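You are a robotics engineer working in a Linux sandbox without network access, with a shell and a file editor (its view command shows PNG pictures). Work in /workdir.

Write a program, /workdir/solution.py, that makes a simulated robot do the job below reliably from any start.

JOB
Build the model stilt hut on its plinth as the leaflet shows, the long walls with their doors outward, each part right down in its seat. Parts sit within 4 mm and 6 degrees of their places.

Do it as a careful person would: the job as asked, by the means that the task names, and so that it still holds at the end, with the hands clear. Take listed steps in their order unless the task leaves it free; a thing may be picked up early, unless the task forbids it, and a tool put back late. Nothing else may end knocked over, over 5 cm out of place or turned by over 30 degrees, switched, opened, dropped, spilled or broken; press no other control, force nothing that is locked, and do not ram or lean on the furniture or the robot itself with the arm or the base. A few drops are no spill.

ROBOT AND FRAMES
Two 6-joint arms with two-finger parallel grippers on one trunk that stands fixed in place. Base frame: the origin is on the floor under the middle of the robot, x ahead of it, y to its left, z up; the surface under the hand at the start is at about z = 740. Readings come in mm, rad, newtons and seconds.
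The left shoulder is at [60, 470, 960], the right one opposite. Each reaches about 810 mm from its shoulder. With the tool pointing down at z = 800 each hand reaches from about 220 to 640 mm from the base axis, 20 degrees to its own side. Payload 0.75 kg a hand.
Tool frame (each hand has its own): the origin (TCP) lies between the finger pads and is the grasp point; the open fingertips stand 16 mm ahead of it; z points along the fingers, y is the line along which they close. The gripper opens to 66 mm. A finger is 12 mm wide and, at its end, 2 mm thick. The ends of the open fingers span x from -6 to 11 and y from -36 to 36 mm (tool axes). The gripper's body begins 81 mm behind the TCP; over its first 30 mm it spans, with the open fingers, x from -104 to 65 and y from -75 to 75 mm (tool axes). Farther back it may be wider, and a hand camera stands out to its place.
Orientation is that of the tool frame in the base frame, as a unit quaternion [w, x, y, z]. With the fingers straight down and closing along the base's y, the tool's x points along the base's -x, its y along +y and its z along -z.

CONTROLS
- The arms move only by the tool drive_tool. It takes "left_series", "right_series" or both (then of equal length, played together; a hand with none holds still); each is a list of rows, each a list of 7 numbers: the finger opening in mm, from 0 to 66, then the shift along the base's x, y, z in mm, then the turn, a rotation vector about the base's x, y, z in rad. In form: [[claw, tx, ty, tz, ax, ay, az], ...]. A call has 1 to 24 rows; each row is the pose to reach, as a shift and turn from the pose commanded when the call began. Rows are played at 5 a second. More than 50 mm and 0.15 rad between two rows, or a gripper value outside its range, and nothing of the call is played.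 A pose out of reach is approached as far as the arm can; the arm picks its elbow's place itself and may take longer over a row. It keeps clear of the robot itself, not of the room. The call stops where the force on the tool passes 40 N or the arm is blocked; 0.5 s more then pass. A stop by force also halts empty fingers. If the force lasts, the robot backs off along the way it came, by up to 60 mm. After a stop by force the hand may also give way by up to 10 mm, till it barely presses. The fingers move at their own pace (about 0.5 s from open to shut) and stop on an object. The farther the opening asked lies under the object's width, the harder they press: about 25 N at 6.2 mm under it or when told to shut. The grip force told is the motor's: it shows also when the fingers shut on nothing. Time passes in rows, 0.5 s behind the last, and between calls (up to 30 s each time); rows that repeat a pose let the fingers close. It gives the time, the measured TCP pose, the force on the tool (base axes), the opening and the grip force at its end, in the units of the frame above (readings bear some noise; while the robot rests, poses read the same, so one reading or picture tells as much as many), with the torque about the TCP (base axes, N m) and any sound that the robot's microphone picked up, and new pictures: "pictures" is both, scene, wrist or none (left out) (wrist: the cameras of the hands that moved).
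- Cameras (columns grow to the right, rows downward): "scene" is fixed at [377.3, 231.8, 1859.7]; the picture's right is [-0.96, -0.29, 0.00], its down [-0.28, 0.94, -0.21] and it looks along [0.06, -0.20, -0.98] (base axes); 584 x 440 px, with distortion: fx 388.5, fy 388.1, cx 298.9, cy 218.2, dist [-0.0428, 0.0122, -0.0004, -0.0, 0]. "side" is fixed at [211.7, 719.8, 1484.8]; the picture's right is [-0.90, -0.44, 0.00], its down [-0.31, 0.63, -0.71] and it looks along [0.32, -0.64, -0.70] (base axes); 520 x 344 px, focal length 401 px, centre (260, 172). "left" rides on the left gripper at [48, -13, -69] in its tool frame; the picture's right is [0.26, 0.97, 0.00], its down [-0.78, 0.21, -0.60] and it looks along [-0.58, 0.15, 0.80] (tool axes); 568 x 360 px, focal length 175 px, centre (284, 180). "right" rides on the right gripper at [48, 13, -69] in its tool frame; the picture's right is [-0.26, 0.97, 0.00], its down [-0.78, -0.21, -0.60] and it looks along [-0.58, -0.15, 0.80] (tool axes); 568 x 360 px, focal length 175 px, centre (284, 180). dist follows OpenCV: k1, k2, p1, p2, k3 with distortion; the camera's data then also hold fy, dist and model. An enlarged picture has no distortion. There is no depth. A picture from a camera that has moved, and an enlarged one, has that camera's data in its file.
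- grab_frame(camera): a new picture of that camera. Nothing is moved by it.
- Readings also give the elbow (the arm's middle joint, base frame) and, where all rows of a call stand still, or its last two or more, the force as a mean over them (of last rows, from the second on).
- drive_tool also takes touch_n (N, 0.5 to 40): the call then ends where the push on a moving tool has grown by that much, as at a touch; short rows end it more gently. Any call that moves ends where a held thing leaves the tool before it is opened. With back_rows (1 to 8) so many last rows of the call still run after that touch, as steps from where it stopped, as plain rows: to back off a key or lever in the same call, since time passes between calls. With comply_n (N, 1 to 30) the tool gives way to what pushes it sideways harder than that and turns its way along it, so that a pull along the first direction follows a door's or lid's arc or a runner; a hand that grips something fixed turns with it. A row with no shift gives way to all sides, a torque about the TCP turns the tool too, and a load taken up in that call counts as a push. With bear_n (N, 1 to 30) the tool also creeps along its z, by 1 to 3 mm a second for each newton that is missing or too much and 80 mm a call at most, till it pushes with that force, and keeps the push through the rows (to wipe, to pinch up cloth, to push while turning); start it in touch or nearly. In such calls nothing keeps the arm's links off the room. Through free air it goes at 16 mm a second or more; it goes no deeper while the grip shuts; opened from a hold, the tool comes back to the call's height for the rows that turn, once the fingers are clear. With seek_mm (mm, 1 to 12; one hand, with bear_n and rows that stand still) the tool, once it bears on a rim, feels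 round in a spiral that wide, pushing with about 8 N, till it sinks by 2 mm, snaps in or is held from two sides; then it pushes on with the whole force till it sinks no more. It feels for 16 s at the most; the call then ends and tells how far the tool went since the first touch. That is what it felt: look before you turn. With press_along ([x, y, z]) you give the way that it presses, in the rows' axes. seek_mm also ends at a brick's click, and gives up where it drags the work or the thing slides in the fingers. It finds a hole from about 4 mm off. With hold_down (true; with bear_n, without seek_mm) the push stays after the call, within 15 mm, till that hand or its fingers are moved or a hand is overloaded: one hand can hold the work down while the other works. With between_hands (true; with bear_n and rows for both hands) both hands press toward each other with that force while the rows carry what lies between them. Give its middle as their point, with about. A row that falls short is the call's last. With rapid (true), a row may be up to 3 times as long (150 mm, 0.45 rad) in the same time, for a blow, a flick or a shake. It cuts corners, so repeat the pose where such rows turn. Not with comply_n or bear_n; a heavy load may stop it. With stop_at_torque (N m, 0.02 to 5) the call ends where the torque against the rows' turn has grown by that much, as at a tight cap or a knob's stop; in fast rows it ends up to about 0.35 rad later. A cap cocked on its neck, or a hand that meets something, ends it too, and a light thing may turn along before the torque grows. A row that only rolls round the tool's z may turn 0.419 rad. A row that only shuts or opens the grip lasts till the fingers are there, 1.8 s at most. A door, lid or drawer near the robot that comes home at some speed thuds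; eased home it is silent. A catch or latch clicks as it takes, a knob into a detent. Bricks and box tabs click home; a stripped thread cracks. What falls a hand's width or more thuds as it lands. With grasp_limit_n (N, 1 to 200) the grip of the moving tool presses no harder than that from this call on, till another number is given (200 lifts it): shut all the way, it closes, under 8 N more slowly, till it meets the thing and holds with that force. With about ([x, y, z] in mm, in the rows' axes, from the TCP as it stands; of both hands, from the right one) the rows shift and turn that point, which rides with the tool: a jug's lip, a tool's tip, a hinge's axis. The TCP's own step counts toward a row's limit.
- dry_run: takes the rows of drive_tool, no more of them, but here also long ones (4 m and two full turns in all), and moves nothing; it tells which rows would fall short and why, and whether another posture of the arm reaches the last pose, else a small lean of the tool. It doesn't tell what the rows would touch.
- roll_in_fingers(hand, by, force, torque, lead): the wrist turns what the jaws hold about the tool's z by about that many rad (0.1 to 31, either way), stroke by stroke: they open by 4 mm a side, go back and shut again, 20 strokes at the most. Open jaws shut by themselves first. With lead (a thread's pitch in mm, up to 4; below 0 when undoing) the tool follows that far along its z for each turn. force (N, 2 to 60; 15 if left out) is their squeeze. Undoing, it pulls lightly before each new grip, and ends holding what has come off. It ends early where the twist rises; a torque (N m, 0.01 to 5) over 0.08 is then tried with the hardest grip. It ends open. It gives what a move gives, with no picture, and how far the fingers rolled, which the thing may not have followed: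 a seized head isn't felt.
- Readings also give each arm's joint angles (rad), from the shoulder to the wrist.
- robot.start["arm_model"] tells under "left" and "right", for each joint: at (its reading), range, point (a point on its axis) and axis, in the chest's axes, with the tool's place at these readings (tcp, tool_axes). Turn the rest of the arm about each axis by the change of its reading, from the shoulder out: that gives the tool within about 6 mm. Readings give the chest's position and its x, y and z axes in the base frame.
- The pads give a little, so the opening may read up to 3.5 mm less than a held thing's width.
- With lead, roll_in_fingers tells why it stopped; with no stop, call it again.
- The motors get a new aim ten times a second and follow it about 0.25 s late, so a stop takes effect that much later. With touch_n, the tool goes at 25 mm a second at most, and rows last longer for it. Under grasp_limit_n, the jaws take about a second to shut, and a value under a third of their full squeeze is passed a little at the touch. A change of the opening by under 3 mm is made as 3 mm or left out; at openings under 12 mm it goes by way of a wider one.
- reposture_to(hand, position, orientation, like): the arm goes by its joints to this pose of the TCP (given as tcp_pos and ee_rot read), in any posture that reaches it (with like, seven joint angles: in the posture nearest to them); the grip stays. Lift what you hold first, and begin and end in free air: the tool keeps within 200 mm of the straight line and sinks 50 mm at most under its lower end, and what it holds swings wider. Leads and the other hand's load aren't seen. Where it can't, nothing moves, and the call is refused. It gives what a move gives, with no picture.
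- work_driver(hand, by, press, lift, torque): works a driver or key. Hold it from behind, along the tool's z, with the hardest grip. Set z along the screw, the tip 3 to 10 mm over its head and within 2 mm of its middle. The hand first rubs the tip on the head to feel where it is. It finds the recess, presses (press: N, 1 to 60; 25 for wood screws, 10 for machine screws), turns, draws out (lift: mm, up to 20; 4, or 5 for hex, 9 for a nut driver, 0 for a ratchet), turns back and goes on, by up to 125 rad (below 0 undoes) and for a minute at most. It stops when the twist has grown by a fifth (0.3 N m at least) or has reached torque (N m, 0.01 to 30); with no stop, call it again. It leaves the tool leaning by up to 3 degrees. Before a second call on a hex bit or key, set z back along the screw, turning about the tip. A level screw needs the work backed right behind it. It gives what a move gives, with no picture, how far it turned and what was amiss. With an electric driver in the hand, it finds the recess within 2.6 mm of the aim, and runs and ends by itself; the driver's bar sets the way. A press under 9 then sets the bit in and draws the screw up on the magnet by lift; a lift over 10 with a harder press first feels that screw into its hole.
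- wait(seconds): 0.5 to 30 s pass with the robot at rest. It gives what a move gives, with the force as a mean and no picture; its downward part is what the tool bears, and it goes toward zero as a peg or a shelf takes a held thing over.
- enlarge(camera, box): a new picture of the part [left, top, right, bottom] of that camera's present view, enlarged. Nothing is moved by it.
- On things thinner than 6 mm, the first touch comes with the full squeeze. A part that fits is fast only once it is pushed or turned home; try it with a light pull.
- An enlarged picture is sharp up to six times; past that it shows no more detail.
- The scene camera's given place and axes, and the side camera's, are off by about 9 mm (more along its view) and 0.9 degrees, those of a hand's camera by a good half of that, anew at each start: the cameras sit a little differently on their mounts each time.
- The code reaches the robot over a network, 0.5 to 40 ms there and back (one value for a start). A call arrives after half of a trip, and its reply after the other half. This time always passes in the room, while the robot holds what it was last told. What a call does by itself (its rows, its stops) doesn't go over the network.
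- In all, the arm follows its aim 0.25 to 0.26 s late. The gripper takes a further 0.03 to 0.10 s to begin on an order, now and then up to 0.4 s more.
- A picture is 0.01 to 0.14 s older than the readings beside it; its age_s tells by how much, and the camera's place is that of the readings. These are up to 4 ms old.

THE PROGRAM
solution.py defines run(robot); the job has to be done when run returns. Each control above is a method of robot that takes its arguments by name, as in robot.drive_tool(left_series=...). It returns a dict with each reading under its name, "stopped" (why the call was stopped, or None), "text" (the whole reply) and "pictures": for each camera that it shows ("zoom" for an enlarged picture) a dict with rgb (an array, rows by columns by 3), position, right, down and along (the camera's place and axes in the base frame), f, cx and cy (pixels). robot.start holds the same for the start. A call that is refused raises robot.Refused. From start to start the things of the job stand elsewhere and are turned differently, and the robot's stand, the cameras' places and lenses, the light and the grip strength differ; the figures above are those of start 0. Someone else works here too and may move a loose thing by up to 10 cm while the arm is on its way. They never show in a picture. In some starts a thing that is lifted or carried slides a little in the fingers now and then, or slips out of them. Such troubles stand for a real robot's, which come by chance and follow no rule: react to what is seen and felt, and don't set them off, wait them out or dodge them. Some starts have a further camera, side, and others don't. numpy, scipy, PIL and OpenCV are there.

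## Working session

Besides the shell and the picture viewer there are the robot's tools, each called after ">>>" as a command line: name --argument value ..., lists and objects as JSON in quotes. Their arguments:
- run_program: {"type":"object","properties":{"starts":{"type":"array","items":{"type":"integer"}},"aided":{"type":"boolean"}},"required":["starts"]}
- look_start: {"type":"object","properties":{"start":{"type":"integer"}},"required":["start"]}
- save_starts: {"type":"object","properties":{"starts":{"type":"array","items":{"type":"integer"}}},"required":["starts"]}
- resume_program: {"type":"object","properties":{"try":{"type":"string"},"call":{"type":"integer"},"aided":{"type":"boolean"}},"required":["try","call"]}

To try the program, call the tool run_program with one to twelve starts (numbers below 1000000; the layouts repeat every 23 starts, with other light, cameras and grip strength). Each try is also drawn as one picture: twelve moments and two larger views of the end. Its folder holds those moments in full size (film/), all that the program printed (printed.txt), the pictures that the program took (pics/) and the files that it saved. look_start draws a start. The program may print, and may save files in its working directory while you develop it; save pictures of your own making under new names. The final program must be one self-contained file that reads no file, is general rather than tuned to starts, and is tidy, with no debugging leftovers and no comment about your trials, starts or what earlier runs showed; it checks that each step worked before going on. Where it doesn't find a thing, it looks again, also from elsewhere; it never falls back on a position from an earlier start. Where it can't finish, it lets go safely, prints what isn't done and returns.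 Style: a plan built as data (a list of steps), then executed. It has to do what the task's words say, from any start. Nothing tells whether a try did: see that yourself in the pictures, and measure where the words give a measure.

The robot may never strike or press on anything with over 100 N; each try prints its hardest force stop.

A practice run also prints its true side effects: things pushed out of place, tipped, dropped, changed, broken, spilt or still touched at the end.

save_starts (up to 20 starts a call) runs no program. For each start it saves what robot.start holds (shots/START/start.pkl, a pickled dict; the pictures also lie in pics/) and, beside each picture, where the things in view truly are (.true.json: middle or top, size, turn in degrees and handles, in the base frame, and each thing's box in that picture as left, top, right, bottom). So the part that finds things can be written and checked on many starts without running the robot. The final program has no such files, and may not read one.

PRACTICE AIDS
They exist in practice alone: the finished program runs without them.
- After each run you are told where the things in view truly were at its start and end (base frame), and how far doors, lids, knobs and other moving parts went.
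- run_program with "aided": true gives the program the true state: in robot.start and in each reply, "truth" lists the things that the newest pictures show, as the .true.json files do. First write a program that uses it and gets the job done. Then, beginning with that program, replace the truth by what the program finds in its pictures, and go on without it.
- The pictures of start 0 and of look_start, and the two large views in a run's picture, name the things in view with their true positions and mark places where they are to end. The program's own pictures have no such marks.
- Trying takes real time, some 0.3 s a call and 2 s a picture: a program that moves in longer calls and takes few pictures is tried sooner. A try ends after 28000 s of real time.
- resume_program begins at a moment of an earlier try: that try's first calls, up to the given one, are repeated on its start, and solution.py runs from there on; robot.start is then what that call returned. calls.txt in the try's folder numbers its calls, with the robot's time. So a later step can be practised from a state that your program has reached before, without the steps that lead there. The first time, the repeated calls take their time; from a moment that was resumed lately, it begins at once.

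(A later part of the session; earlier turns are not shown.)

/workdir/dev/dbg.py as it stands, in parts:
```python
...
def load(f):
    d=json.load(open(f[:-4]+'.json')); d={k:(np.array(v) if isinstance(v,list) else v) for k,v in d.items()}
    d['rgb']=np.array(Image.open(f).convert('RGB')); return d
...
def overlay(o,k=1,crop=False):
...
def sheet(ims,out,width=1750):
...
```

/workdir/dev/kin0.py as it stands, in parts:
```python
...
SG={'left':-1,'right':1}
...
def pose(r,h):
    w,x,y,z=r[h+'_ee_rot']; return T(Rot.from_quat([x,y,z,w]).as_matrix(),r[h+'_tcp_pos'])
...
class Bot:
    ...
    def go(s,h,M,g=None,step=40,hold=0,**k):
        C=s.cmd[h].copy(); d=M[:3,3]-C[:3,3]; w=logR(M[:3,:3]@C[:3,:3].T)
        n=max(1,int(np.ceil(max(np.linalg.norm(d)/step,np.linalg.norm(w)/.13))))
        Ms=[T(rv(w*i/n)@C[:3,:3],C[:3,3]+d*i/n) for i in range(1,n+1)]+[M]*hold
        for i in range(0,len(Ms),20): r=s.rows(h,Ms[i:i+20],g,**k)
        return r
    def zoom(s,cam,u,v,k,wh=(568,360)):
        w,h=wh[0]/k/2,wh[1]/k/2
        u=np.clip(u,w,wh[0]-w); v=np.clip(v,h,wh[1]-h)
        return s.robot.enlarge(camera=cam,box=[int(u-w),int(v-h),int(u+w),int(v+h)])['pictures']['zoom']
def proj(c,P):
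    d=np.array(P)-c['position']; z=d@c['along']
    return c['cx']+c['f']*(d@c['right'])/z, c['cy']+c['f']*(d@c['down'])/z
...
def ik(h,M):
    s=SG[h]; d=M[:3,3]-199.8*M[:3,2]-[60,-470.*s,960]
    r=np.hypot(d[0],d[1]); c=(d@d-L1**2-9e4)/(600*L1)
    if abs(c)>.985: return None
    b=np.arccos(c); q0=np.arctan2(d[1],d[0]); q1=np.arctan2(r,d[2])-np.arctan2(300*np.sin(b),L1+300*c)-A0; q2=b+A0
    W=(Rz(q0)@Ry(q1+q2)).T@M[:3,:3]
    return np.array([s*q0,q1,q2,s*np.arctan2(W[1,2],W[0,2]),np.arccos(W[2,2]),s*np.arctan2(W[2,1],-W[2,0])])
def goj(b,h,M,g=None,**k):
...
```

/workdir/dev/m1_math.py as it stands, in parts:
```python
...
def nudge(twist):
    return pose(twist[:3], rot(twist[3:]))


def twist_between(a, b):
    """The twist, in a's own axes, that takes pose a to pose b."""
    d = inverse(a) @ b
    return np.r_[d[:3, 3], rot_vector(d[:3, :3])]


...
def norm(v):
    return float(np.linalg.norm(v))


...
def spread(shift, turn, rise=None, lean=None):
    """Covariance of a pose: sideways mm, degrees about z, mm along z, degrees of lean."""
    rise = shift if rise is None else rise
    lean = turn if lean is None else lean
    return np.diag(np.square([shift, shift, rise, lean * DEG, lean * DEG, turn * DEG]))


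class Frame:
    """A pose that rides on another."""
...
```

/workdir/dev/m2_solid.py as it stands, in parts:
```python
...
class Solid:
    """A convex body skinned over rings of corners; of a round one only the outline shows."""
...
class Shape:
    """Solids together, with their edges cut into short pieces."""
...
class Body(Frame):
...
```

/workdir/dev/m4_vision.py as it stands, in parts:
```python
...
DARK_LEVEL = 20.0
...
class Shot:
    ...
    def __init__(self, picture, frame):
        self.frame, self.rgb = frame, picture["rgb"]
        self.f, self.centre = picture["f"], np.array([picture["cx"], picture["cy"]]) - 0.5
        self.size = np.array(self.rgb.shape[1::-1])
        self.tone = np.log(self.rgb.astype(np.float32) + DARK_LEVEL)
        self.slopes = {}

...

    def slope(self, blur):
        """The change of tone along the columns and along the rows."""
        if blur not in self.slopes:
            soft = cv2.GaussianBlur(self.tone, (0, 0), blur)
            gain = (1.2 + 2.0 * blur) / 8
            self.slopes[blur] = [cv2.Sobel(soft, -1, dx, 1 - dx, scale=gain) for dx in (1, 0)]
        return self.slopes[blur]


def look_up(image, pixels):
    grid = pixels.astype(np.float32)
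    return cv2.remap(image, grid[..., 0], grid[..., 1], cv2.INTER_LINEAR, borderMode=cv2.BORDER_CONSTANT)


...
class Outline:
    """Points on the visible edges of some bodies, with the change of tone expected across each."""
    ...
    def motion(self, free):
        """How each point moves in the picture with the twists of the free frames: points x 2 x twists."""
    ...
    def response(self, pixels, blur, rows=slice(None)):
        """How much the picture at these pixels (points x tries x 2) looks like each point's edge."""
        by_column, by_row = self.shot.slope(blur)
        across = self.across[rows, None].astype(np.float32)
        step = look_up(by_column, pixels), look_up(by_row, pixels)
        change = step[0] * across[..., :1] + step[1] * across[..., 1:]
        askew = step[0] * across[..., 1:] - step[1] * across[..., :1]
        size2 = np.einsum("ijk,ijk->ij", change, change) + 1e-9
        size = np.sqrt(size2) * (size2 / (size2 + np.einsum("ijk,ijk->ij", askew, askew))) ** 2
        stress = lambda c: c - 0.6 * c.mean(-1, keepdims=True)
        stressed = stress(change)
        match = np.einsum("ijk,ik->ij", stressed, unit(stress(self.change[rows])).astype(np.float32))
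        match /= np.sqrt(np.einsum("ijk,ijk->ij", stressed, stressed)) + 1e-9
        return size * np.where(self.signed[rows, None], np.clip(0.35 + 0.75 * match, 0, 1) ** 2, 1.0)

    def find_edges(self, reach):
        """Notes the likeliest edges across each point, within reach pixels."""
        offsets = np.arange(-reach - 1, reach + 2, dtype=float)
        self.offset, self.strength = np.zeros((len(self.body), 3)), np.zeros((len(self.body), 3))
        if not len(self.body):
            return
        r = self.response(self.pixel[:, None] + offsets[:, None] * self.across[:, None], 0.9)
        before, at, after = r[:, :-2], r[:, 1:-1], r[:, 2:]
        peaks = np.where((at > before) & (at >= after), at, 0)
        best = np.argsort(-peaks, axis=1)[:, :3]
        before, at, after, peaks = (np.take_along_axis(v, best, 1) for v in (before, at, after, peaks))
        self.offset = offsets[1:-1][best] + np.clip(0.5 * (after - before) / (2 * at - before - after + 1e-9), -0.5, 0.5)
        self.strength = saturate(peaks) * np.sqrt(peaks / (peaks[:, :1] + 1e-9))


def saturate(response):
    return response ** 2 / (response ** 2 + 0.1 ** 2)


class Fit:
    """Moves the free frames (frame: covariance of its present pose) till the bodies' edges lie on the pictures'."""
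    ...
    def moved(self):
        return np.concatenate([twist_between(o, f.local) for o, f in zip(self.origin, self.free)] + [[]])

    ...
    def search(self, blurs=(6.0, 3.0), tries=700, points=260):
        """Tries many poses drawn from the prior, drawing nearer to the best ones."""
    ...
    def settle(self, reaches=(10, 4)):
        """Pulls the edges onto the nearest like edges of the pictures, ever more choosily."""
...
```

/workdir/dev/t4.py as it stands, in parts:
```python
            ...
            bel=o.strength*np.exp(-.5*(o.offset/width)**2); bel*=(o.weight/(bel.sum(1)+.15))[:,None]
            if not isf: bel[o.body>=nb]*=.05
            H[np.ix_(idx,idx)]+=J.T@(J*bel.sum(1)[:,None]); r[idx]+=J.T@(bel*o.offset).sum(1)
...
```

View /workdir/v/a.png

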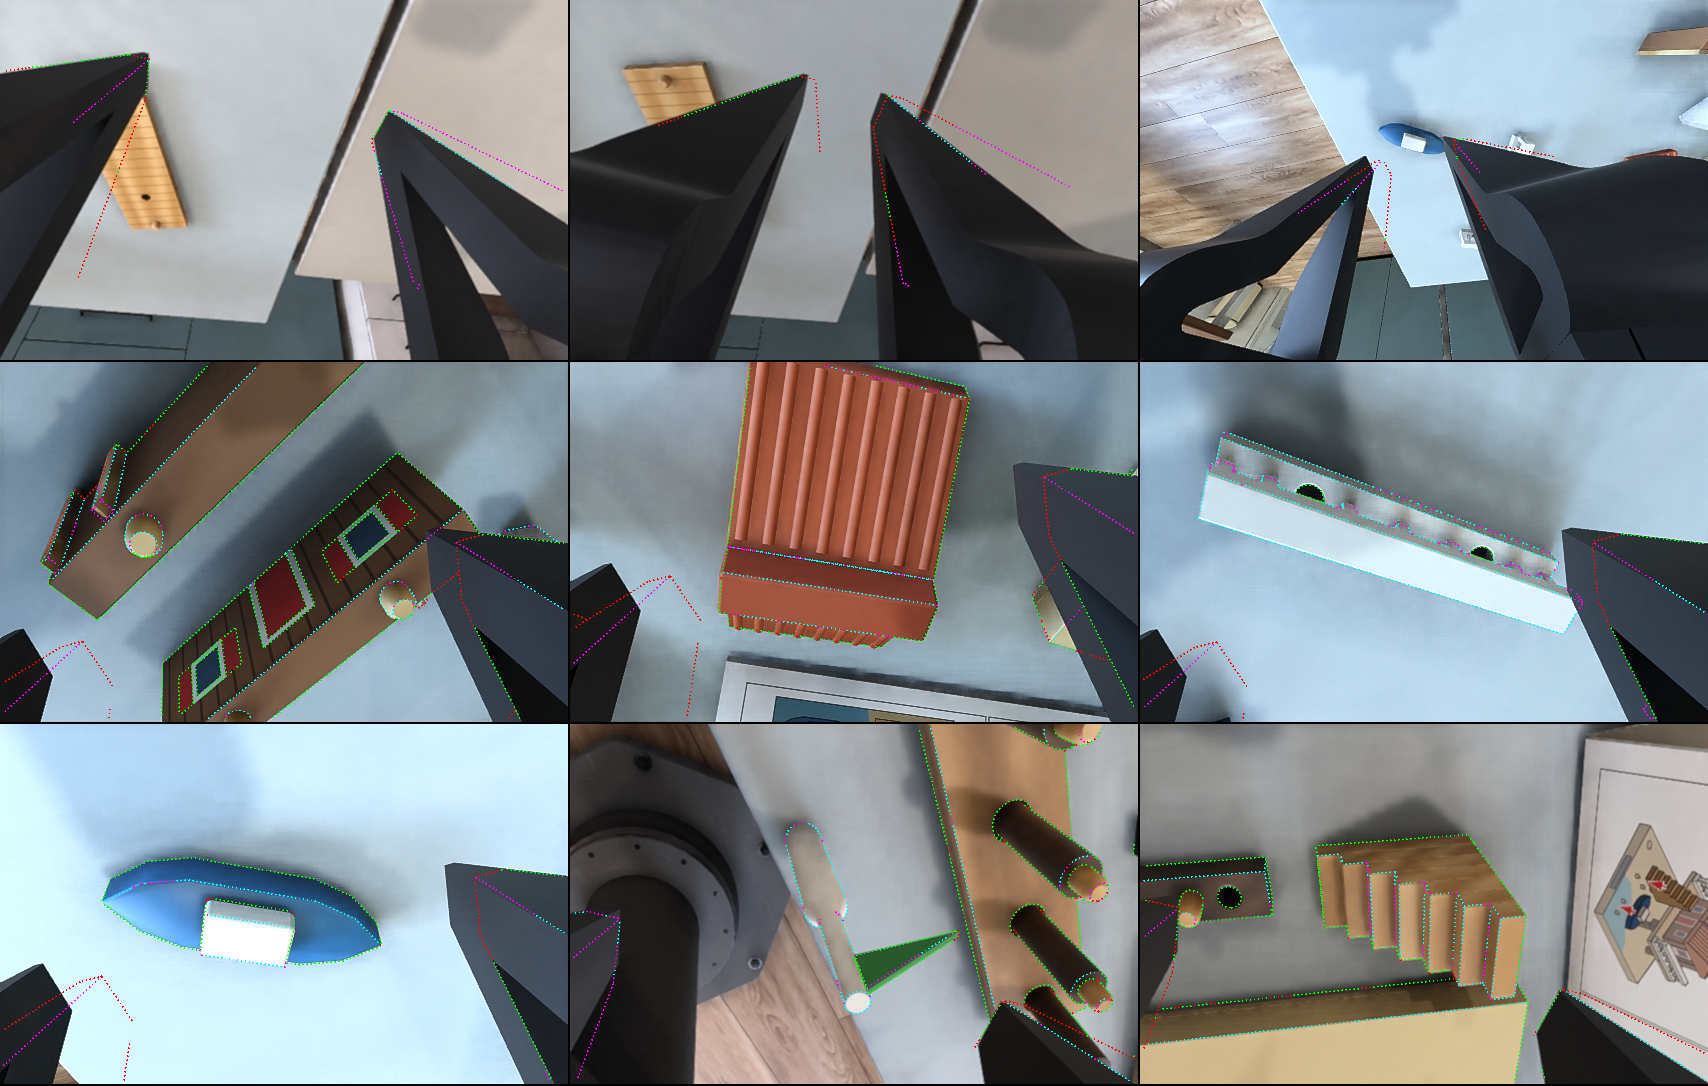

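```bash
cd /workdir; python3 - <<'E'
s=open('dev/m4_vision.py').read()
s=s.replace("        self.tone = np.log(self.rgb.astype(np.float32) + DARK_LEVEL)\n","")
a=s.index("    def slope(self, blur):"); b=s.index("def look_up")
s=s[:a]+'''    def slope(self, blur):
        """The change of tone along the columns and along the rows, and the brightness."""
        if blur not in self.slopes:
            soft = cv2.GaussianBlur(self.rgb.astype(np.float32), (0, 0), blur) + DARK_LEVEL
            gain = (1.2 + 2.0 * blur) / 8
            self.slopes[blur] = [cv2.Sobel(soft, -1, dx, 1 - dx, scale=gain) / soft for dx in (1, 0)]
            self.slopes[blur].append(cv2.cvtColor(soft, cv2.COLOR_RGB2GRAY))
        return self.slopes[blur]


'''+s[b:]
s=s.replace("by_column, by_row = self.shot.slope(blur)","by_column, by_row, _ = self.shot.slope(blur)")
a=s.index("        r = self.response(self.pixel[:, None]"); b=s.index("def saturate")
s=s[:a]+'''        pixels = self.pixel[:, None] + offsets[:, None] * self.across[:, None]
        relative = self.response(pixels, 0.9)
        step = relative * look_up(self.shot.slope(0.9)[2], pixels)
        before, at, after = step[:, :-2], step[:, 1:-1], step[:, 2:]
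        peaks = np.where((at > before) & (at >= after), relative[:, 1:-1], 0)
        best = np.argsort(-peaks, axis=1)[:, :3]
        before, at, after, peaks = (np.take_along_axis(v, best, 1) for v in (before, at, after, peaks))
        between = 0.5 * (after - before) / (2 * at - before - after + 1e-9)
        self.offset = offsets[1:-1][best] + np.clip(between, -0.5, 0.5)
        self.strength = saturate(peaks) * np.sqrt(peaks / (peaks[:, :1] + 1e-9))


'''+s[b:]
open('dev/m4_vision.py','w').write(s)
E
cat > dev/t6.py <<'E'
from dbg import *
import geo
B,table,groups,D=pickle.load(open('v/bundle2.pkl','rb'))
nom={'left':np.array([[.2565,-.7756,-.5768,47.70],[.9666,.2056,.1533,-12.80],[0,-.5968,.8024,-68.70],[0,0,0,1]]),'right':np.array([[-.2560,-.7757,-.577,47.85],[.9667,-.2052,-.1528,12.75],[0,-.5968,.8024,-69.96],[0,0,0,1]])}
for h in nom: nom[h][:3,:3]=Rotation.from_matrix(nom[h][:3,:3]).as_matrix()
G=[g for g in groups if g.get('name')=='finger']
print([g['r'][g['h']+'_grip_width'] for g in G])
from scipy.optimize import least_squares
# silhouettes: dark mask boundaries near the tips
P=dict(w=4.5,t=1.5,X0=-16,X1=16,T=20,o0=-16,o1=16,Y=0,y=0,sh=0)
def fshape(P,sg):
    g=type('G',(),P)
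    tip=[(-g.w,sg*g.y,16),(g.w,sg*g.y,16),(g.w,sg*g.t,16),(-g.w,sg*g.t,16)]
    root=[(g.X0,sg*g.Y,-14),(g.X1,sg*g.Y,-14),(g.o1,sg*g.T,-14),(g.o0,sg*g.T,-14)]
    return Shape([Solid([tip,root],'black')])
P.update(X0=-14,X1=14,o0=-14,o1=14,T=14)
tool=Frame(np.eye(4)); mounts={h:Frame(nom[h].copy(),tool) for h in nom}
def views(P,h):
    out=[]
    for g in G:
        if g['h']!=h: continue
        w=g['r'][h+'_grip_width']; fb=[Body('f',fshape(P,s),pose((0,s*w/2,0)),tool) for s in(-1,1)]
        for s in g['shots'][1:]:
            s.frame=mounts[h]; s.slopes={}; out.append((s,fb))
    return out
for h in nom:
    f=Fit(views(P,h),{mounts[h]:spread(3,.3)}).search((16.,8.,4.)).settle((10,)); print(f.moved().round(3))
keys=['w','t','X0','X1','T','o0','o1','Y','y']
for reach,width in [(30,14),(24,10),(20,8),(14,6),(10,4),(8,3),(6,2),(4,1.5),(4,1.5)]:
    n=len(keys); H=np.zeros((n+12,n+12)); r=np.zeros(n+12); ims=[]
    for j,h in enumerate(nom):
        for s,fb in views(P,h):
            o=Outline(s,fb); 
            if not len(o.body): continue
            o.find_edges(reach)
            Jm=np.einsum('ij,ijk->ik',o.across,o.motion([mounts[h]])); Jb=np.einsum('ij,ijk->ik',o.across,o.motion(fb))
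            J=np.zeros((len(Jm),n+12)); J[:,n+6*j:n+6*j+6]=Jm
            for bi,sg in enumerate((-1,1)):
                rows=np.flatnonzero(o.body==bi); sh=fb[bi].shape; e=sh.edge[o.piece[rows]]; v=sh.last[e]-sh.first[e]
                t=(((o.local[rows]-sh.first[e])*v).sum(1)/(v*v).sum(1))[:,None]
                for ki,k in enumerate(keys):
                    s2=fshape({**P,k:P[k]+1e-3},sg)
                    J[rows,ki]=(((s2.first-sh.first)[e]*(1-t)+(s2.last-sh.last)[e]*t)/1e-3*Jb[rows,6*bi:6*bi+3]).sum(1)
            bel=o.strength*np.exp(-.5*(o.offset/width)**2); o.found=bel.max(1); bel*=((o.weight>.5)/(bel.sum(1)+.15))[:,None]
            H+=J.T@(J*bel.sum(1)[:,None]); r+=J.T@(bel*o.offset).sum(1); ims.append(overlay(o))
    mv=np.r_[np.zeros(n),twist_between(nom['left'],mounts['left'].local),twist_between(nom['right'],mounts['right'].local)]
    pr=np.r_[np.ones(n)*2,np.tile([1,1,1,3e5,3e5,3e5],2)]
    x=np.linalg.solve(H+np.diag(pr),r-pr*mv)
    for k,v in zip(keys,x): P[k]+=v
    for j,h in enumerate(nom): mounts[h].local=mounts[h].local@nudge(x[n+6*j:][:6])
print({k:round(v,2) for k,v in P.items()}); print(mv[n:].round(3),[mounts[h].local[:3,3].round(2) for h in nom])
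sheet([ims[i] for i in (0,2,4,6,8,13)],'v/a.png')
E
python3 dev/t6.py; cp v/bundle2.pkl v/bundle1.pkl; sed -i 's/            if not isf: bel\[o.body>=nb\]\*=.05/            bel[o.body>=(0 if isf else nb)]*=0/' dev/t4.py; python3 dev/t4.py v/bundle1.pkl "[(6,2),(4,1.5),(4,1.2),(4,1.2)]" | sed 's/fi_[a-zA-Z0-9]*=[-0-9.]* //g'
```

```text
[66.0, 39.9, 20.1, 0.0, 66.0, 39.9, 20.1, 0.0]
[ 4.797 -4.672  1.505 -0.043 -0.01  -0.01 ]
[ 5.519e+00  2.121e+00 -3.570e-01 -6.000e-03  1.300e-02 -2.000e-03]
{'w': np.float64(4.5), 't': np.float64(-0.54), 'X0': np.float64(-12.07), 'X1': np.float64(12.84), 'T': np.float64(12.84), 'o0': np.float64(-12.31), 'o1': np.float64(10.28), 'Y': np.float64(1.37), 'y': np.float64(-0.58), 'sh': 0}
[ 2.979e+00  1.237e+00  2.620e+00 -0.000e+00  8.000e-03 -1.000e-03
  6.954e+00  3.954e+00  4.516e+00  0.000e+00  2.000e-02 -7.000e-03] [array([ 46.25,  -8.94, -67.3 ]), array([ 40.67,  17.97, -68.48])]
0 0.675 1.055
1 0.664 0.832
2 0.65 0.711
3 0.651 0.702
cx=-4.56 fl_h2=68.93 wa_s0=18.43 wa_s1=45.47 wa_di=7.39 wa_dhi=36.91 wa_pi=1.90 wa_rh2=44.00 bo_l1=36.00 bo_w1=10.00 bo_h1=17.00 pl_h=24.15 pl_y=102.57 hx=42.08 hy0=-14.64 hy1=69.60 hd=14.42 bx0=39.87 bx1=71.87 by=-70.63 sx=-24.58 sy0=-42.65 sy1=-70.79 fx=-87.59 fy=-80.82 ph=7.02 pd=7.91 pc=2.33 pt=5.30 w0y=12.51 w1x=83.24 w1y=-0.07 w2x=57.22 w2y=-32.47 w3x=13.45 w3y=-44.80 w4x=-5.96 w4y=-73.20 w5x=0.83 st_h=66.05 st_d=13.69 st_t=76.98 st_pd=8.03 be_h=13.70 be_t=29.43 be_hy=42.13 be_py=28.62 be_hd=8.66 be_w=8.91 be_l=56.58 de_h=7.66 de_t=15.07 de_hx=42.11 de_hd=8.61 de_px=79.33 de_l=88.23 de_w=28.13 wa_l=53.90 wa_w=7.04 wa_h=49.81 wa_t=57.31 wa_px=28.59 wa_r0=30.71 wa_r1=34.41 wa_r2=49.87 wa_r3=53.30 wa_rw=10.55 wa_rh=45.78 wa_dw=9.80 wa_dh=39.39 wa_d0=0.42 wa_x0=24.73 wa_x1=39.15 wa_z0=17.08 wa_z1=37.84 en_w=6.92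 en_l=20.63 en_h=48.97 en_a=9.02 en_z0=17.16 en_z1=37.27 ro_w=27.85 ro_l=47.20 ro_e=8.67 ro_h=33.88 ro_ry=6.76 ro_rx=27.62 ro_t=44.40 ra_w=7.98 ra_l=55.02 ra_b=7.64 ra_tw=5.83 ra_t0=24.12 ra_t=31.83 ra_hy=28.61 ra_hd=8.77 ra_p=2.24 ra_p1=17.08 ra_p2=40.26 ra_p3=52.40 sa_w=14.98 sa_l=29.97 sa_h=69.11 sa_h0=9.94 sa_r=8.66 bo_l=45.92 bo_w=12.98 bo_h=14.08 bo_cl=13.81 bo_cw=7.76 bo_t=23.21 bo_l0=45.97 bo_w0=12.72 bo_a=0.44 bo_b=1.00 bo_c=0.74 bo_d=0.68 fl_d=13.78 fl_h=60.56 fl_d2=6.56 fl_t=111.91 fl_l=29.89 fl_z0=93.44 fl_z1=108.96 rk_l=110.24 rk_w=22.06 rk_h=17.68 rk_hd=15.73
left [-13.11   -6.64    3.139  -0.048   0.159   0.043]
right [ 2.682e+00 -9.202e+00 -5.300e-02 -9.500e-02 -8.000e-03  3.400e-02]
```

View /workdir/v/a.png

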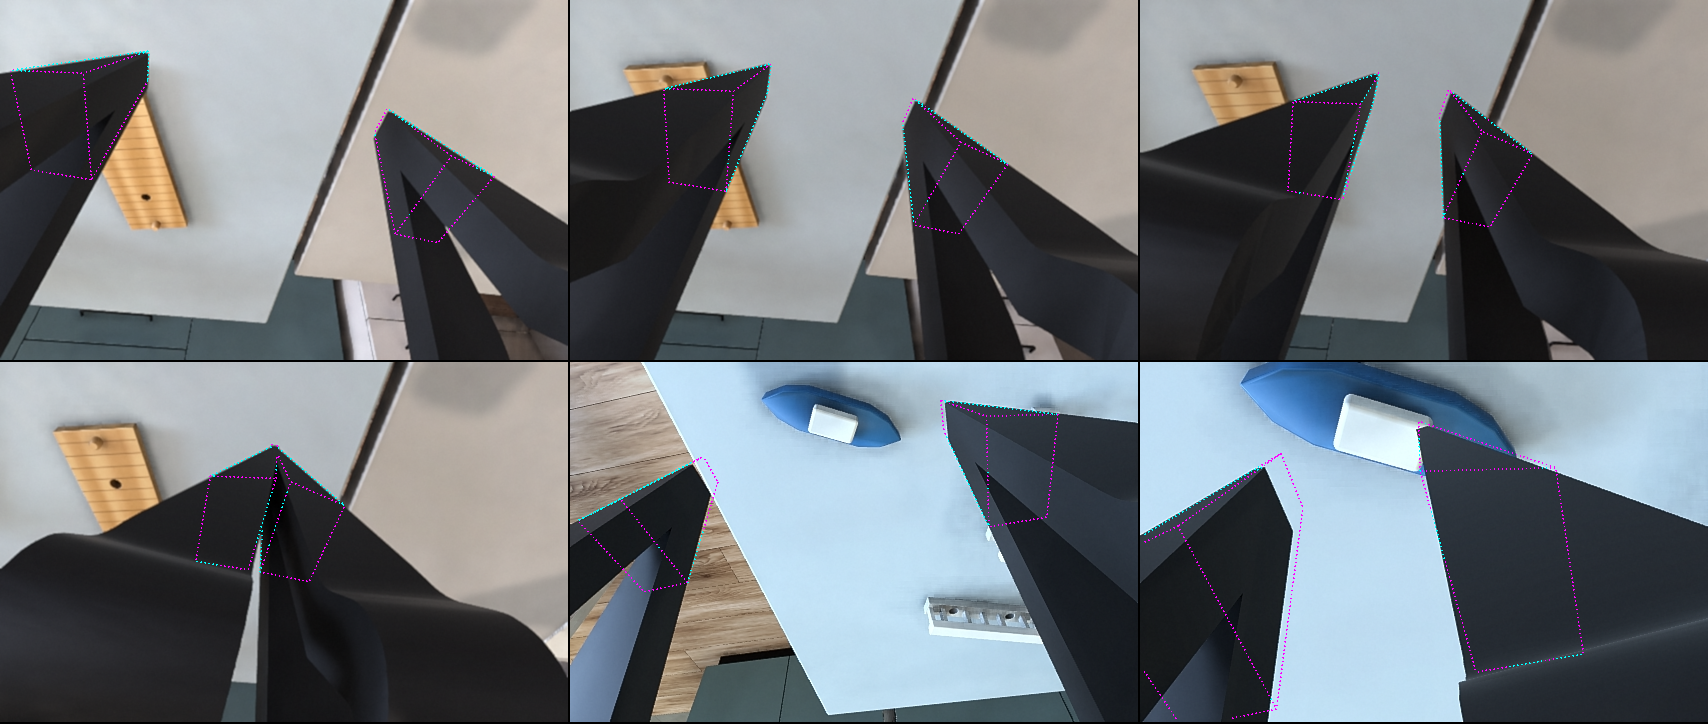

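```bash
cd /workdir; cat > solution.py <<'E'
import sys; sys.path.insert(0,'/workdir/dev')
from kin0 import *
import json,os
def run(robot):
    b=Bot(robot); out=[]
    def keep(h,r,pics,name): out.append(dict(h=h,name=name,r={k:v for k,v in r.items() if k!='pictures'},cmd=b.cmd[h].copy(),pics=pics))
    park={h:tool([80,-250*SG[h],1080],85*SG[h],0) for h in SG}
    for h in SG: r=goj(b,h,park[h])
    c=robot.grab_frame(camera='scene')['pictures']['scene']
    uv=np.array([proj(c,[x,y,760]) for x in np.linspace(290,800,12) for y in np.linspace(-620,600,28)])
    tiles=[]
    for i in range(4):
        for j in range(4):
            u0,v0=i*130,j*98
            if ((uv[:,0]>u0+10)&(uv[:,0]<u0+184)&(uv[:,1]>v0+10)&(uv[:,1]<v0+136)).any():
                tiles.append(robot.enlarge(camera='scene',box=[u0,v0,u0+194,v0+146])['pictures']['zoom'])
    keep('left',r,[c]+tiles,'survey')
    P0=np.array([t for t in robot.start['truth'] if t['name']=='hut plinth'][0]['centre'])
    rng=np.random.default_rng(int(P0[0]))
    for h in SG:
        o=np.array([60,-470*SG[h],960])
        M=tool([430,-400*SG[h],900],0,0); goj(b,h,tool([400,-400*SG[h],1000],0,0)); goj(b,h,M)
        for g in (0,30,66):
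            r=b.rows(h,[M,M,M],g,pictures='wrist'); c=r['pictures'][h]
            keep(h,r,[c,b.zoom(h,284,180,2.5)],'finger')
        n=0
        while n<9:
            P=np.r_[rng.uniform(330,520),-SG[h]*rng.uniform(0,400),rng.uniform(910,960)]
            az=np.degrees(np.arctan2(*(P-o)[1::-1]))
            M=tool(P,az+rng.uniform(-60,60),rng.uniform(0,35),rng.uniform(-170,170)); q=ik(h,M)
            if q is None or abs(q[5])>2.9 or q[4]>2.1 or abs(q[3])>1.2 or (M@[-110,0,-81,1])[2]<900: continue
            r=goj(b,h,M,pictures='wrist'); keep(h,r,[r['pictures'][h]],'look'); n+=1
        goj(b,h,park[h])
    pickle.dump(out,open('views.pkl','wb')); print(len(tiles))
E
```

```text
(no output)
```

>>> run_program --starts '[2,8,12,14,16,19]' --aided true

```text
start 2: the program ran to its end; ended at 118 s after 65 calls; force stops 0; side effects: none; picture: runs/007_start2/film.png
truly, at the start (base frame, mm): hut plinth middle [572.0, 59.0, 755.0], turned -90.0 degrees; dark stilt middle [389.0, 329.0, 782.0], turned -88.0 degrees; dark stilt middle [391.0, 283.0, 782.0], turned -88.0 degrees; dark stilt middle [392.0, 237.0, 782.0], turned -88.0 degrees; dark stilt middle [394.0, 191.0, 782.0], turned -88.0 degrees; dark beam middle [559.0, 208.0, 754.0], turned -85.0 degrees; deck board middle [771.0, 350.0, 747.0], turned 0.0 degrees; long wall middle [412.0, -161.0, 768.0], turned -110.0 degrees; white end wall middle [554.0, -108.0, 764.0], turned -13.0 degrees; roof half middle [466.0, -381.0, 762.0], turned 6.0 degrees; white railing middle [509.0, -253.0, 756.0], turned -125.0 degrees; dark beam middle [484.0, 310.0, 754.0], turned 43.0 degrees; deck board middle [552.0, 489.0, 747.0], turned 125.0 degrees; long wall middle [514.0,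 -170.0, 768.0], turned -5.0 degrees; white end wall middle [644.0, -187.0, 764.0], turned 30.0 degrees; roof half middle [730.0, -301.0, 762.0], turned 0.0 degrees
truly, at the end (base frame, mm): hut plinth middle [572.0, 59.0, 755.0], turned -90.0 degrees; dark stilt middle [389.0, 329.0, 782.0], turned -88.0 degrees; dark stilt middle [391.0, 283.0, 782.0], turned -88.0 degrees; dark stilt middle [392.0, 237.0, 782.0], turned -88.0 degrees; dark stilt middle [394.0, 191.0, 782.0], turned -88.0 degrees; dark beam middle [559.0, 208.0, 754.0], turned -85.0 degrees; deck board middle [771.0, 350.0, 747.0], turned 0.0 degrees; long wall middle [412.0, -161.0, 768.0], turned -110.0 degrees; white end wall middle [554.0, -108.0, 764.0], turned -13.0 degrees; roof half middle [466.0, -381.0, 762.0], turned 6.0 degrees; white railing middle [509.0, -253.0, 756.0], turned -125.0 degrees; dark beam middle [484.0, 310.0, 754.0], turned 43.0 degrees; deck board middle [552.0, 489.0, 747.0], turned 125.0 degrees; long wall middle [514.0, -170.0, 768.0], turned -5.0 degrees; white end wall middle [644.0, -187.0, 764.0], turned 30.0 degrees; roof half middle [730.0, -301.0, 762.0], turned 0.0 degrees
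13

start 8: the program ran to its end; ended at 115 s after 65 calls; force stops 0; side effects: none; picture: runs/007_start8/film.png
truly, at the start (base frame, mm): hut plinth middle [542.0, -121.0, 755.0], turned -91.0 degrees; dark stilt middle [362.0, 184.0, 782.0], turned -90.0 degrees; dark stilt middle [361.0, 138.0, 782.0], turned -90.0 degrees; dark stilt middle [361.0, 92.0, 782.0], turned -90.0 degrees; dark stilt middle [361.0, 46.0, 782.0], turned -90.0 degrees; dark beam middle [366.0, -123.0, 754.0], turned 34.0 degrees; deck board middle [608.0, 194.0, 747.0], turned 178.0 degrees; long wall middle [346.0, -335.0, 768.0], turned -66.0 degrees; white end wall middle [491.0, -269.0, 764.0], turned -54.0 degrees; roof half middle [523.0, -476.0, 762.0], turned -118.0 degrees; white railing middle [343.0, -422.0, 756.0], turned 95.0 degrees; dark beam middle [468.0, 40.0, 754.0], turned -111.0 degrees; deck board middle [560.0, 352.0, 747.0], turned 151.0 degrees; long wall middle [404.0, -296.0, 768.0], turned -94.0 degrees; white end wall middle [560.0, -290.0, 764.0], turned 28.0 degrees; roof half middle [711.0, -395.0, 762.0], turned -137.0 degrees
truly, at the end (base frame, mm): hut plinth middle [542.0, -121.0, 755.0], turned -91.0 degrees; dark stilt middle [362.0, 184.0, 782.0], turned -90.0 degrees; dark stilt middle [361.0, 138.0, 782.0], turned -90.0 degrees; dark stilt middle [361.0, 92.0, 782.0], turned -90.0 degrees; dark stilt middle [361.0, 46.0, 782.0], turned -90.0 degrees; dark beam middle [366.0, -123.0, 754.0], turned 34.0 degrees; deck board middle [608.0, 194.0, 747.0], turned 178.0 degrees; long wall middle [346.0, -335.0, 768.0], turned -66.0 degrees; white end wall middle [491.0, -269.0, 764.0], turned -54.0 degrees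; roof half middle [523.0, -476.0, 762.0], turned -118.0 degrees; white railing middle [343.0, -422.0, 756.0], turned 95.0 degrees; dark beam middle [468.0, 40.0, 754.0], turned -111.0 degrees; deck board middle [560.0, 352.0, 747.0], turned 151.0 degrees; long wall middle [404.0, -296.0, 768.0], turned -94.0 degrees; white end wall middle [560.0, -290.0, 764.0], turned 28.0 degrees; roof half middle [711.0, -395.0, 762.0], turned -137.0 degrees
13

start 12: the program ran to its end; ended at 109 s after 62 calls; force stops 0; side effects: none; picture: runs/007_start12/film.png
truly, at the start (base frame, mm): hut plinth middle [540.0, -84.0, 755.0], turned 1.0 degrees; dark stilt middle [368.0, 144.0, 782.0], turned -87.0 degrees; dark stilt middle [371.0, 98.0, 782.0], turned -87.0 degrees; dark stilt middle [373.0, 52.0, 782.0], turned -87.0 degrees; dark stilt middle [376.0, 6.0, 782.0], turned -87.0 degrees; dark beam middle [580.0, 89.0, 754.0], turned -85.0 degrees; deck board middle [627.0, 348.0, 747.0], turned 51.0 degrees; long wall middle [339.0, -229.0, 768.0], turned 105.0 degrees; white end wall middle [472.0, -255.0, 764.0], turned 24.0 degrees; roof half middle [590.0, -245.0, 762.0], turned -90.0 degrees; white railing middle [445.0, -429.0, 756.0], turned 78.0 degrees; dark beam middle [486.0, 232.0, 754.0], turned 142.0 degrees; deck board middle [384.0, 404.0, 747.0], turned -144.0 degrees; long wall middle [393.0, -229.0, 768.0], turned -84.0 degrees; white end wall middle [552.0, -345.0, 764.0], turned -161.0 degrees; roof half middle [574.0, -454.0, 762.0], turned -7.0 degrees
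truly, at the end (base frame, mm): hut plinth middle [540.0, -84.0, 755.0], turned 1.0 degrees; dark stilt middle [368.0, 144.0, 782.0], turned -87.0 degrees; dark stilt middle [371.0, 98.0, 782.0], turned -87.0 degrees; dark stilt middle [373.0, 52.0, 782.0], turned -87.0 degrees; dark stilt middle [376.0, 6.0, 782.0], turned -87.0 degrees; dark beam middle [580.0, 89.0, 754.0], turned -85.0 degrees; deck board middle [627.0, 348.0, 747.0], turned 51.0 degrees; long wall middle [339.0, -229.0, 768.0], turned 105.0 degrees; white end wall middle [472.0, -255.0, 764.0], turned 24.0 degrees; roof half middle [590.0, -245.0, 762.0], turned -90.0 degrees; white railing middle [445.0, -429.0, 756.0], turned 78.0 degrees; dark beam middle [486.0, 232.0, 754.0], turned 142.0 degrees; deck board middle [384.0, 404.0, 747.0], turned -144.0 degrees; long wall middle [393.0, -229.0, 768.0], turned -84.0 degrees; white end wall middle [552.0, -345.0, 764.0], turned -161.0 degrees; roof half middle [574.0, -454.0, 762.0], turned -7.0 degrees
12

start 14: the program ran to its end; ended at 106 s after 62 calls; force stops 0; side effects: none; picture: runs/007_start14/film.png
truly, at the start (base frame, mm): hut plinth middle [477.0, -70.0, 755.0], turned -90.0 degrees; dark stilt middle [323.0, 202.0, 782.0], turned -95.0 degrees; dark stilt middle [319.0, 156.0, 782.0], turned -95.0 degrees; dark stilt middle [315.0, 110.0, 782.0], turned -95.0 degrees; dark stilt middle [311.0, 64.0, 782.0], turned -95.0 degrees; dark beam middle [461.0, 115.0, 754.0], turned 83.0 degrees; deck board middle [668.0, 231.0, 747.0], turned -2.0 degrees; long wall middle [339.0, -317.0, 768.0], turned 90.0 degrees; white end wall middle [396.0, -207.0, 764.0], turned -98.0 degrees; roof half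 middle [557.0, -243.0, 762.0], turned -89.0 degrees; white railing middle [675.0, -449.0, 756.0], turned 32.0 degrees; dark beam middle [300.0, -117.0, 754.0], turned -89.0 degrees; deck board middle [426.0, 374.0, 747.0], turned -130.0 degrees; long wall middle [291.0, -252.0, 768.0], turned -101.0 degrees; white end wall middle [404.0, -239.0, 764.0], turned -91.0 degrees; roof half middle [664.0, -327.0, 762.0], turned 90.0 degrees
truly, at the end (base frame, mm): hut plinth middle [477.0, -70.0, 755.0], turned -90.0 degrees; dark stilt middle [323.0, 202.0, 782.0], turned -95.0 degrees; dark stilt middle [319.0, 156.0, 782.0], turned -95.0 degrees; dark stilt middle [315.0, 110.0, 782.0], turned -95.0 degrees; dark stilt middle [311.0, 64.0, 782.0], turned -95.0 degrees; dark beam middle [461.0, 115.0, 754.0], turned 83.0 degrees; deck board middle [668.0, 231.0, 747.0], turned -2.0 degrees; long wall middle [339.0, -317.0, 768.0], turned 90.0 degrees; white end wall middle [396.0, -207.0, 764.0], turned -98.0 degrees; roof half middle [557.0, -243.0, 762.0], turned -89.0 degrees; white railing middle [675.0, -449.0, 756.0], turned 32.0 degrees; dark beam middle [300.0, -117.0, 754.0], turned -89.0 degrees; deck board middle [426.0, 374.0, 747.0], turned -130.0 degrees; long wall middle [291.0, -252.0, 768.0], turned -101.0 degrees; white end wall middle [404.0, -239.0, 764.0], turned -91.0 degrees; roof half middle [664.0, -327.0, 762.0], turned 90.0 degrees
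14

start 16: the program ran to its end; ended at 114 s after 63 calls; force stops 0; side effects: none; picture: runs/007_start16/film.png
truly, at the start (base frame, mm): hut plinth middle [419.0, 25.0, 755.0], turned -167.0 degrees; dark stilt middle [315.0, 321.0, 782.0], turned -90.0 degrees; dark stilt middle [315.0, 275.0, 782.0], turned -90.0 degrees; dark stilt middle [315.0, 229.0, 782.0], turned -90.0 degrees; dark stilt middle [315.0, 183.0, 782.0], turned -90.0 degrees; dark beam middle [418.0, 223.0, 754.0], turned 90.0 degrees; deck board middle [461.0, 328.0, 747.0], turned -11.0 degrees; long wall middle [292.0, -187.0, 768.0], turned -82.0 degrees; white end wall middle [422.0, -146.0, 764.0], turned -78.0 degrees; roof half middle [551.0, -188.0, 762.0], turned 127.0 degrees; white railing middle [475.0, -428.0, 756.0], turned -179.0 degrees; dark beam middle [665.0, 325.0, 754.0], turned -166.0 degrees; deck board middle [481.0, 461.0, 747.0], turned -34.0 degrees; long wall middle [370.0, -178.0, 768.0], turned 95.0 degrees; white end wall middle [384.0, -302.0, 764.0], turned -124.0 degrees; roof half middle [557.0, -308.0, 762.0], turned 69.0 degrees
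truly, at the end (base frame, mm): hut plinth middle [419.0, 25.0, 755.0], turned -167.0 degrees; dark stilt middle [315.0, 321.0, 782.0], turned -90.0 degrees; dark stilt middle [315.0, 275.0, 782.0], turned -90.0 degrees; dark stilt middle [315.0, 229.0, 782.0], turned -90.0 degrees; dark stilt middle [315.0, 183.0, 782.0], turned -90.0 degrees; dark beam middle [418.0, 223.0, 754.0], turned 90.0 degrees; deck board middle [461.0, 328.0, 747.0], turned -11.0 degrees; long wall middle [292.0, -187.0, 768.0], turned -82.0 degrees; white end wall middle [422.0, -146.0, 764.0], turned -78.0 degrees; roof half middle [551.0, -188.0, 762.0], turned 127.0 degrees; white railing middle [475.0, -428.0, 756.0], turned -179.0 degrees; dark beam middle [665.0, 325.0, 754.0], turned -166.0 degrees; deck board middle [481.0, 461.0, 747.0], turned -34.0 degrees; long wall middle [370.0, -178.0, 768.0], turned 95.0 degrees; white end wall middle [384.0, -302.0, 764.0], turned -124.0 degrees; roof half middle [557.0, -308.0, 762.0], turned 69.0 degrees
14

start 19: the program ran to its end; ended at 100 s after 57 calls; force stops 0; side effects: none; picture: runs/007_start19/film.png
truly, at the start (base frame, mm): hut plinth middle [546.0, -133.0, 755.0], turned 97.0 degrees; dark stilt middle [365.0, 88.0, 782.0], turned -100.0 degrees; dark stilt middle [357.0, 43.0, 782.0], turned -100.0 degrees; dark stilt middle [349.0, -2.0, 782.0], turned -100.0 degrees; dark stilt middle [342.0, -48.0, 782.0], turned -100.0 degrees; dark beam middle [477.0, 31.0, 754.0], turned 100.0 degrees; deck board middle [510.0, 170.0, 747.0], turned 10.0 degrees; long wall middle [340.0, -301.0, 768.0], turned 129.0 degrees; white end wall middle [529.0, -302.0, 764.0], turned -34.0 degrees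; roof half middle [610.0, -300.0, 762.0], turned -90.0 degrees; white railing middle [382.0, -424.0, 756.0], turned -97.0 degrees; dark beam middle [490.0, 79.0, 754.0], turned -88.0 degrees; deck board middle [575.0, 352.0, 747.0], turned 15.0 degrees; long wall middle [441.0, -324.0, 768.0], turned -88.0 degrees; white end wall middle [498.0, -362.0, 764.0], turned -99.0 degrees; roof half middle [596.0, -408.0, 762.0], turned 89.0 degrees
truly, at the end (base frame, mm): hut plinth middle [546.0, -133.0, 755.0], turned 97.0 degrees; dark stilt middle [365.0, 88.0, 782.0], turned -100.0 degrees; dark stilt middle [357.0, 43.0, 782.0], turned -100.0 degrees; dark stilt middle [349.0, -2.0, 782.0], turned -100.0 degrees; dark stilt middle [342.0, -48.0, 782.0], turned -100.0 degrees; dark beam middle [477.0, 31.0, 754.0], turned 100.0 degrees; deck board middle [510.0, 170.0, 747.0], turned 10.0 degrees; long wall middle [340.0, -301.0, 768.0], turned 129.0 degrees; white end wall middle [529.0, -302.0, 764.0], turned -34.0 degrees; roof half middle [610.0, -300.0, 762.0], turned -90.0 degrees; white railing middle [382.0, -424.0, 756.0], turned -97.0 degrees; dark beam middle [490.0, 79.0, 754.0], turned -88.0 degrees; deck board middle [575.0, 352.0, 747.0], turned 15.0 degrees; long wall middle [441.0, -324.0, 768.0], turned -88.0 degrees; white end wall middle [498.0, -362.0, 764.0], turned -99.0 degrees; roof half middle [596.0, -408.0, 762.0], turned 89.0 degrees
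12
```

```bash
cd /workdir; cat > solution.py <<'E'
import sys; sys.path.insert(0,'/workdir/dev')
from kin0 import *
def run(robot):
    b=Bot(robot)
    h='right'; goj(b,'left',tool([80,250,1080],-85,0))
    # start 16: plinth at (419,25) yaw -167; push at its right side toward +y
    M=tool([480,-100,860],0,0,90); goj(b,h,tool([480,-100,960],0,0,90),0); r=b.go(h,M)
    M[2,3]=778; r=b.go(h,M,step=15,touch_n=15); print(r['right_tcp_pos'],r['right_contact_force'])
    for i in range(9):
        M=M.copy(); M[1,3]+=9; r=b.go(h,M,step=3); print(r['right_tcp_pos'],r['right_contact_force'],r['truth'][0]['centre'] if 'truth' in r else '')
        if r['stopped'] or np.linalg.norm(r['right_contact_force'])>30: break
    print(r['text'][:60])
    r=robot.drive_tool(right_series=[[0,0,-30,20,0,0,0],[0,0,-30,60,0,0,0]],pictures='both')
E
```

```text
(no output)
```

>>> run_program --starts '[16]' --aided true

```text
start 16: the program ran to its end; ended at 21 s after 12 calls; force stops 1, the hardest at 40 N; side effects: none; picture: runs/008_start16/film.png
truly, at the start (base frame, mm): hut plinth middle [419.0, 25.0, 755.0], turned -167.0 degrees; dark stilt middle [315.0, 321.0, 782.0], turned -90.0 degrees; dark stilt middle [315.0, 275.0, 782.0], turned -90.0 degrees; dark stilt middle [315.0, 229.0, 782.0], turned -90.0 degrees; dark stilt middle [315.0, 183.0, 782.0], turned -90.0 degrees; dark beam middle [418.0, 223.0, 754.0], turned 90.0 degrees; deck board middle [461.0, 328.0, 747.0], turned -11.0 degrees; long wall middle [292.0, -187.0, 768.0], turned -82.0 degrees; white end wall middle [422.0, -146.0, 764.0], turned -78.0 degrees; roof half middle [551.0, -188.0, 762.0], turned 127.0 degrees; white railing middle [475.0, -428.0, 756.0],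 turned -179.0 degrees; dark beam middle [665.0, 325.0, 754.0], turned -166.0 degrees; deck board middle [481.0, 461.0, 747.0], turned -34.0 degrees; long wall middle [370.0, -178.0, 768.0], turned 95.0 degrees; white end wall middle [384.0, -302.0, 764.0], turned -124.0 degrees; roof half middle [557.0, -308.0, 762.0], turned 69.0 degrees
truly, at the end (base frame, mm): hut plinth middle [419.0, 31.0, 755.0], turned -165.0 degrees; dark stilt middle [315.0, 321.0, 782.0], turned -90.0 degrees; dark stilt middle [315.0, 275.0, 782.0], turned -90.0 degrees; dark stilt middle [315.0, 229.0, 782.0], turned -90.0 degrees; dark stilt middle [315.0, 183.0, 782.0], turned -90.0 degrees; dark beam middle [418.0, 223.0, 754.0], turned 90.0 degrees; deck board middle [461.0, 328.0, 747.0], turned -11.0 degrees; long wall middle [292.0, -187.0, 768.0], turned -82.0 degrees; white end wall middle [422.0, -146.0, 764.0], turned -78.0 degrees; roof half middle [532.0, -118.0, 762.0], turned 134.0 degrees; white railing middle [475.0, -428.0, 756.0], turned -179.0 degrees; dark beam middle [665.0, 325.0, 754.0], turned -166.0 degrees; deck board middle [481.0, 461.0, 747.0], turned -34.0 degrees; long wall middle [370.0, -178.0, 768.0], turned 95.0 degrees; white end wall middle [384.0, -302.0, 764.0], turned -124.0 degrees; roof half middle [557.0, -308.0, 762.0], turned 69.0 degrees
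[478.9, -101.3, 783.3] [1.9, 2.1, 3.8]
[477.2, -96.8, 777.5] [-12.4, -12.2, 1.7] [419.0, 25.0, 755.0]
[476.6, -87.1, 777.4] [-13.4, -12.7, 1.8] [419.0, 25.0, 755.0]
[477.5, -78.0, 777.1] [-14.5, -13.3, 1.9] [419.0, 25.0, 755.0]
[478.3, -71.4, 776.6] [-14.4, -15.4, 1.6] [419.0, 25.0, 755.0]
[483.9, -68.9, 776.8] [-15.7, -19.2, 3.2] [419.0, 26.0, 755.0]
[489.0, -64.4, 776.9] [-15.7, -20.0, 2.9] [419.0, 28.0, 755.0]
STOP stopped in row 3 (right hand): the force on the tool passed its limit at 40 N (the readings are from after the stop); the commanded pose is now the measured one
[482.5, -41.6, 789.8] [16.9, 18.1, -4.3] [419.0, 31.0, 755.0]
t: 19.7
left_tcp_pos: [81.0, 250.5, 1082.3]
left_ee_rot: [-0
```

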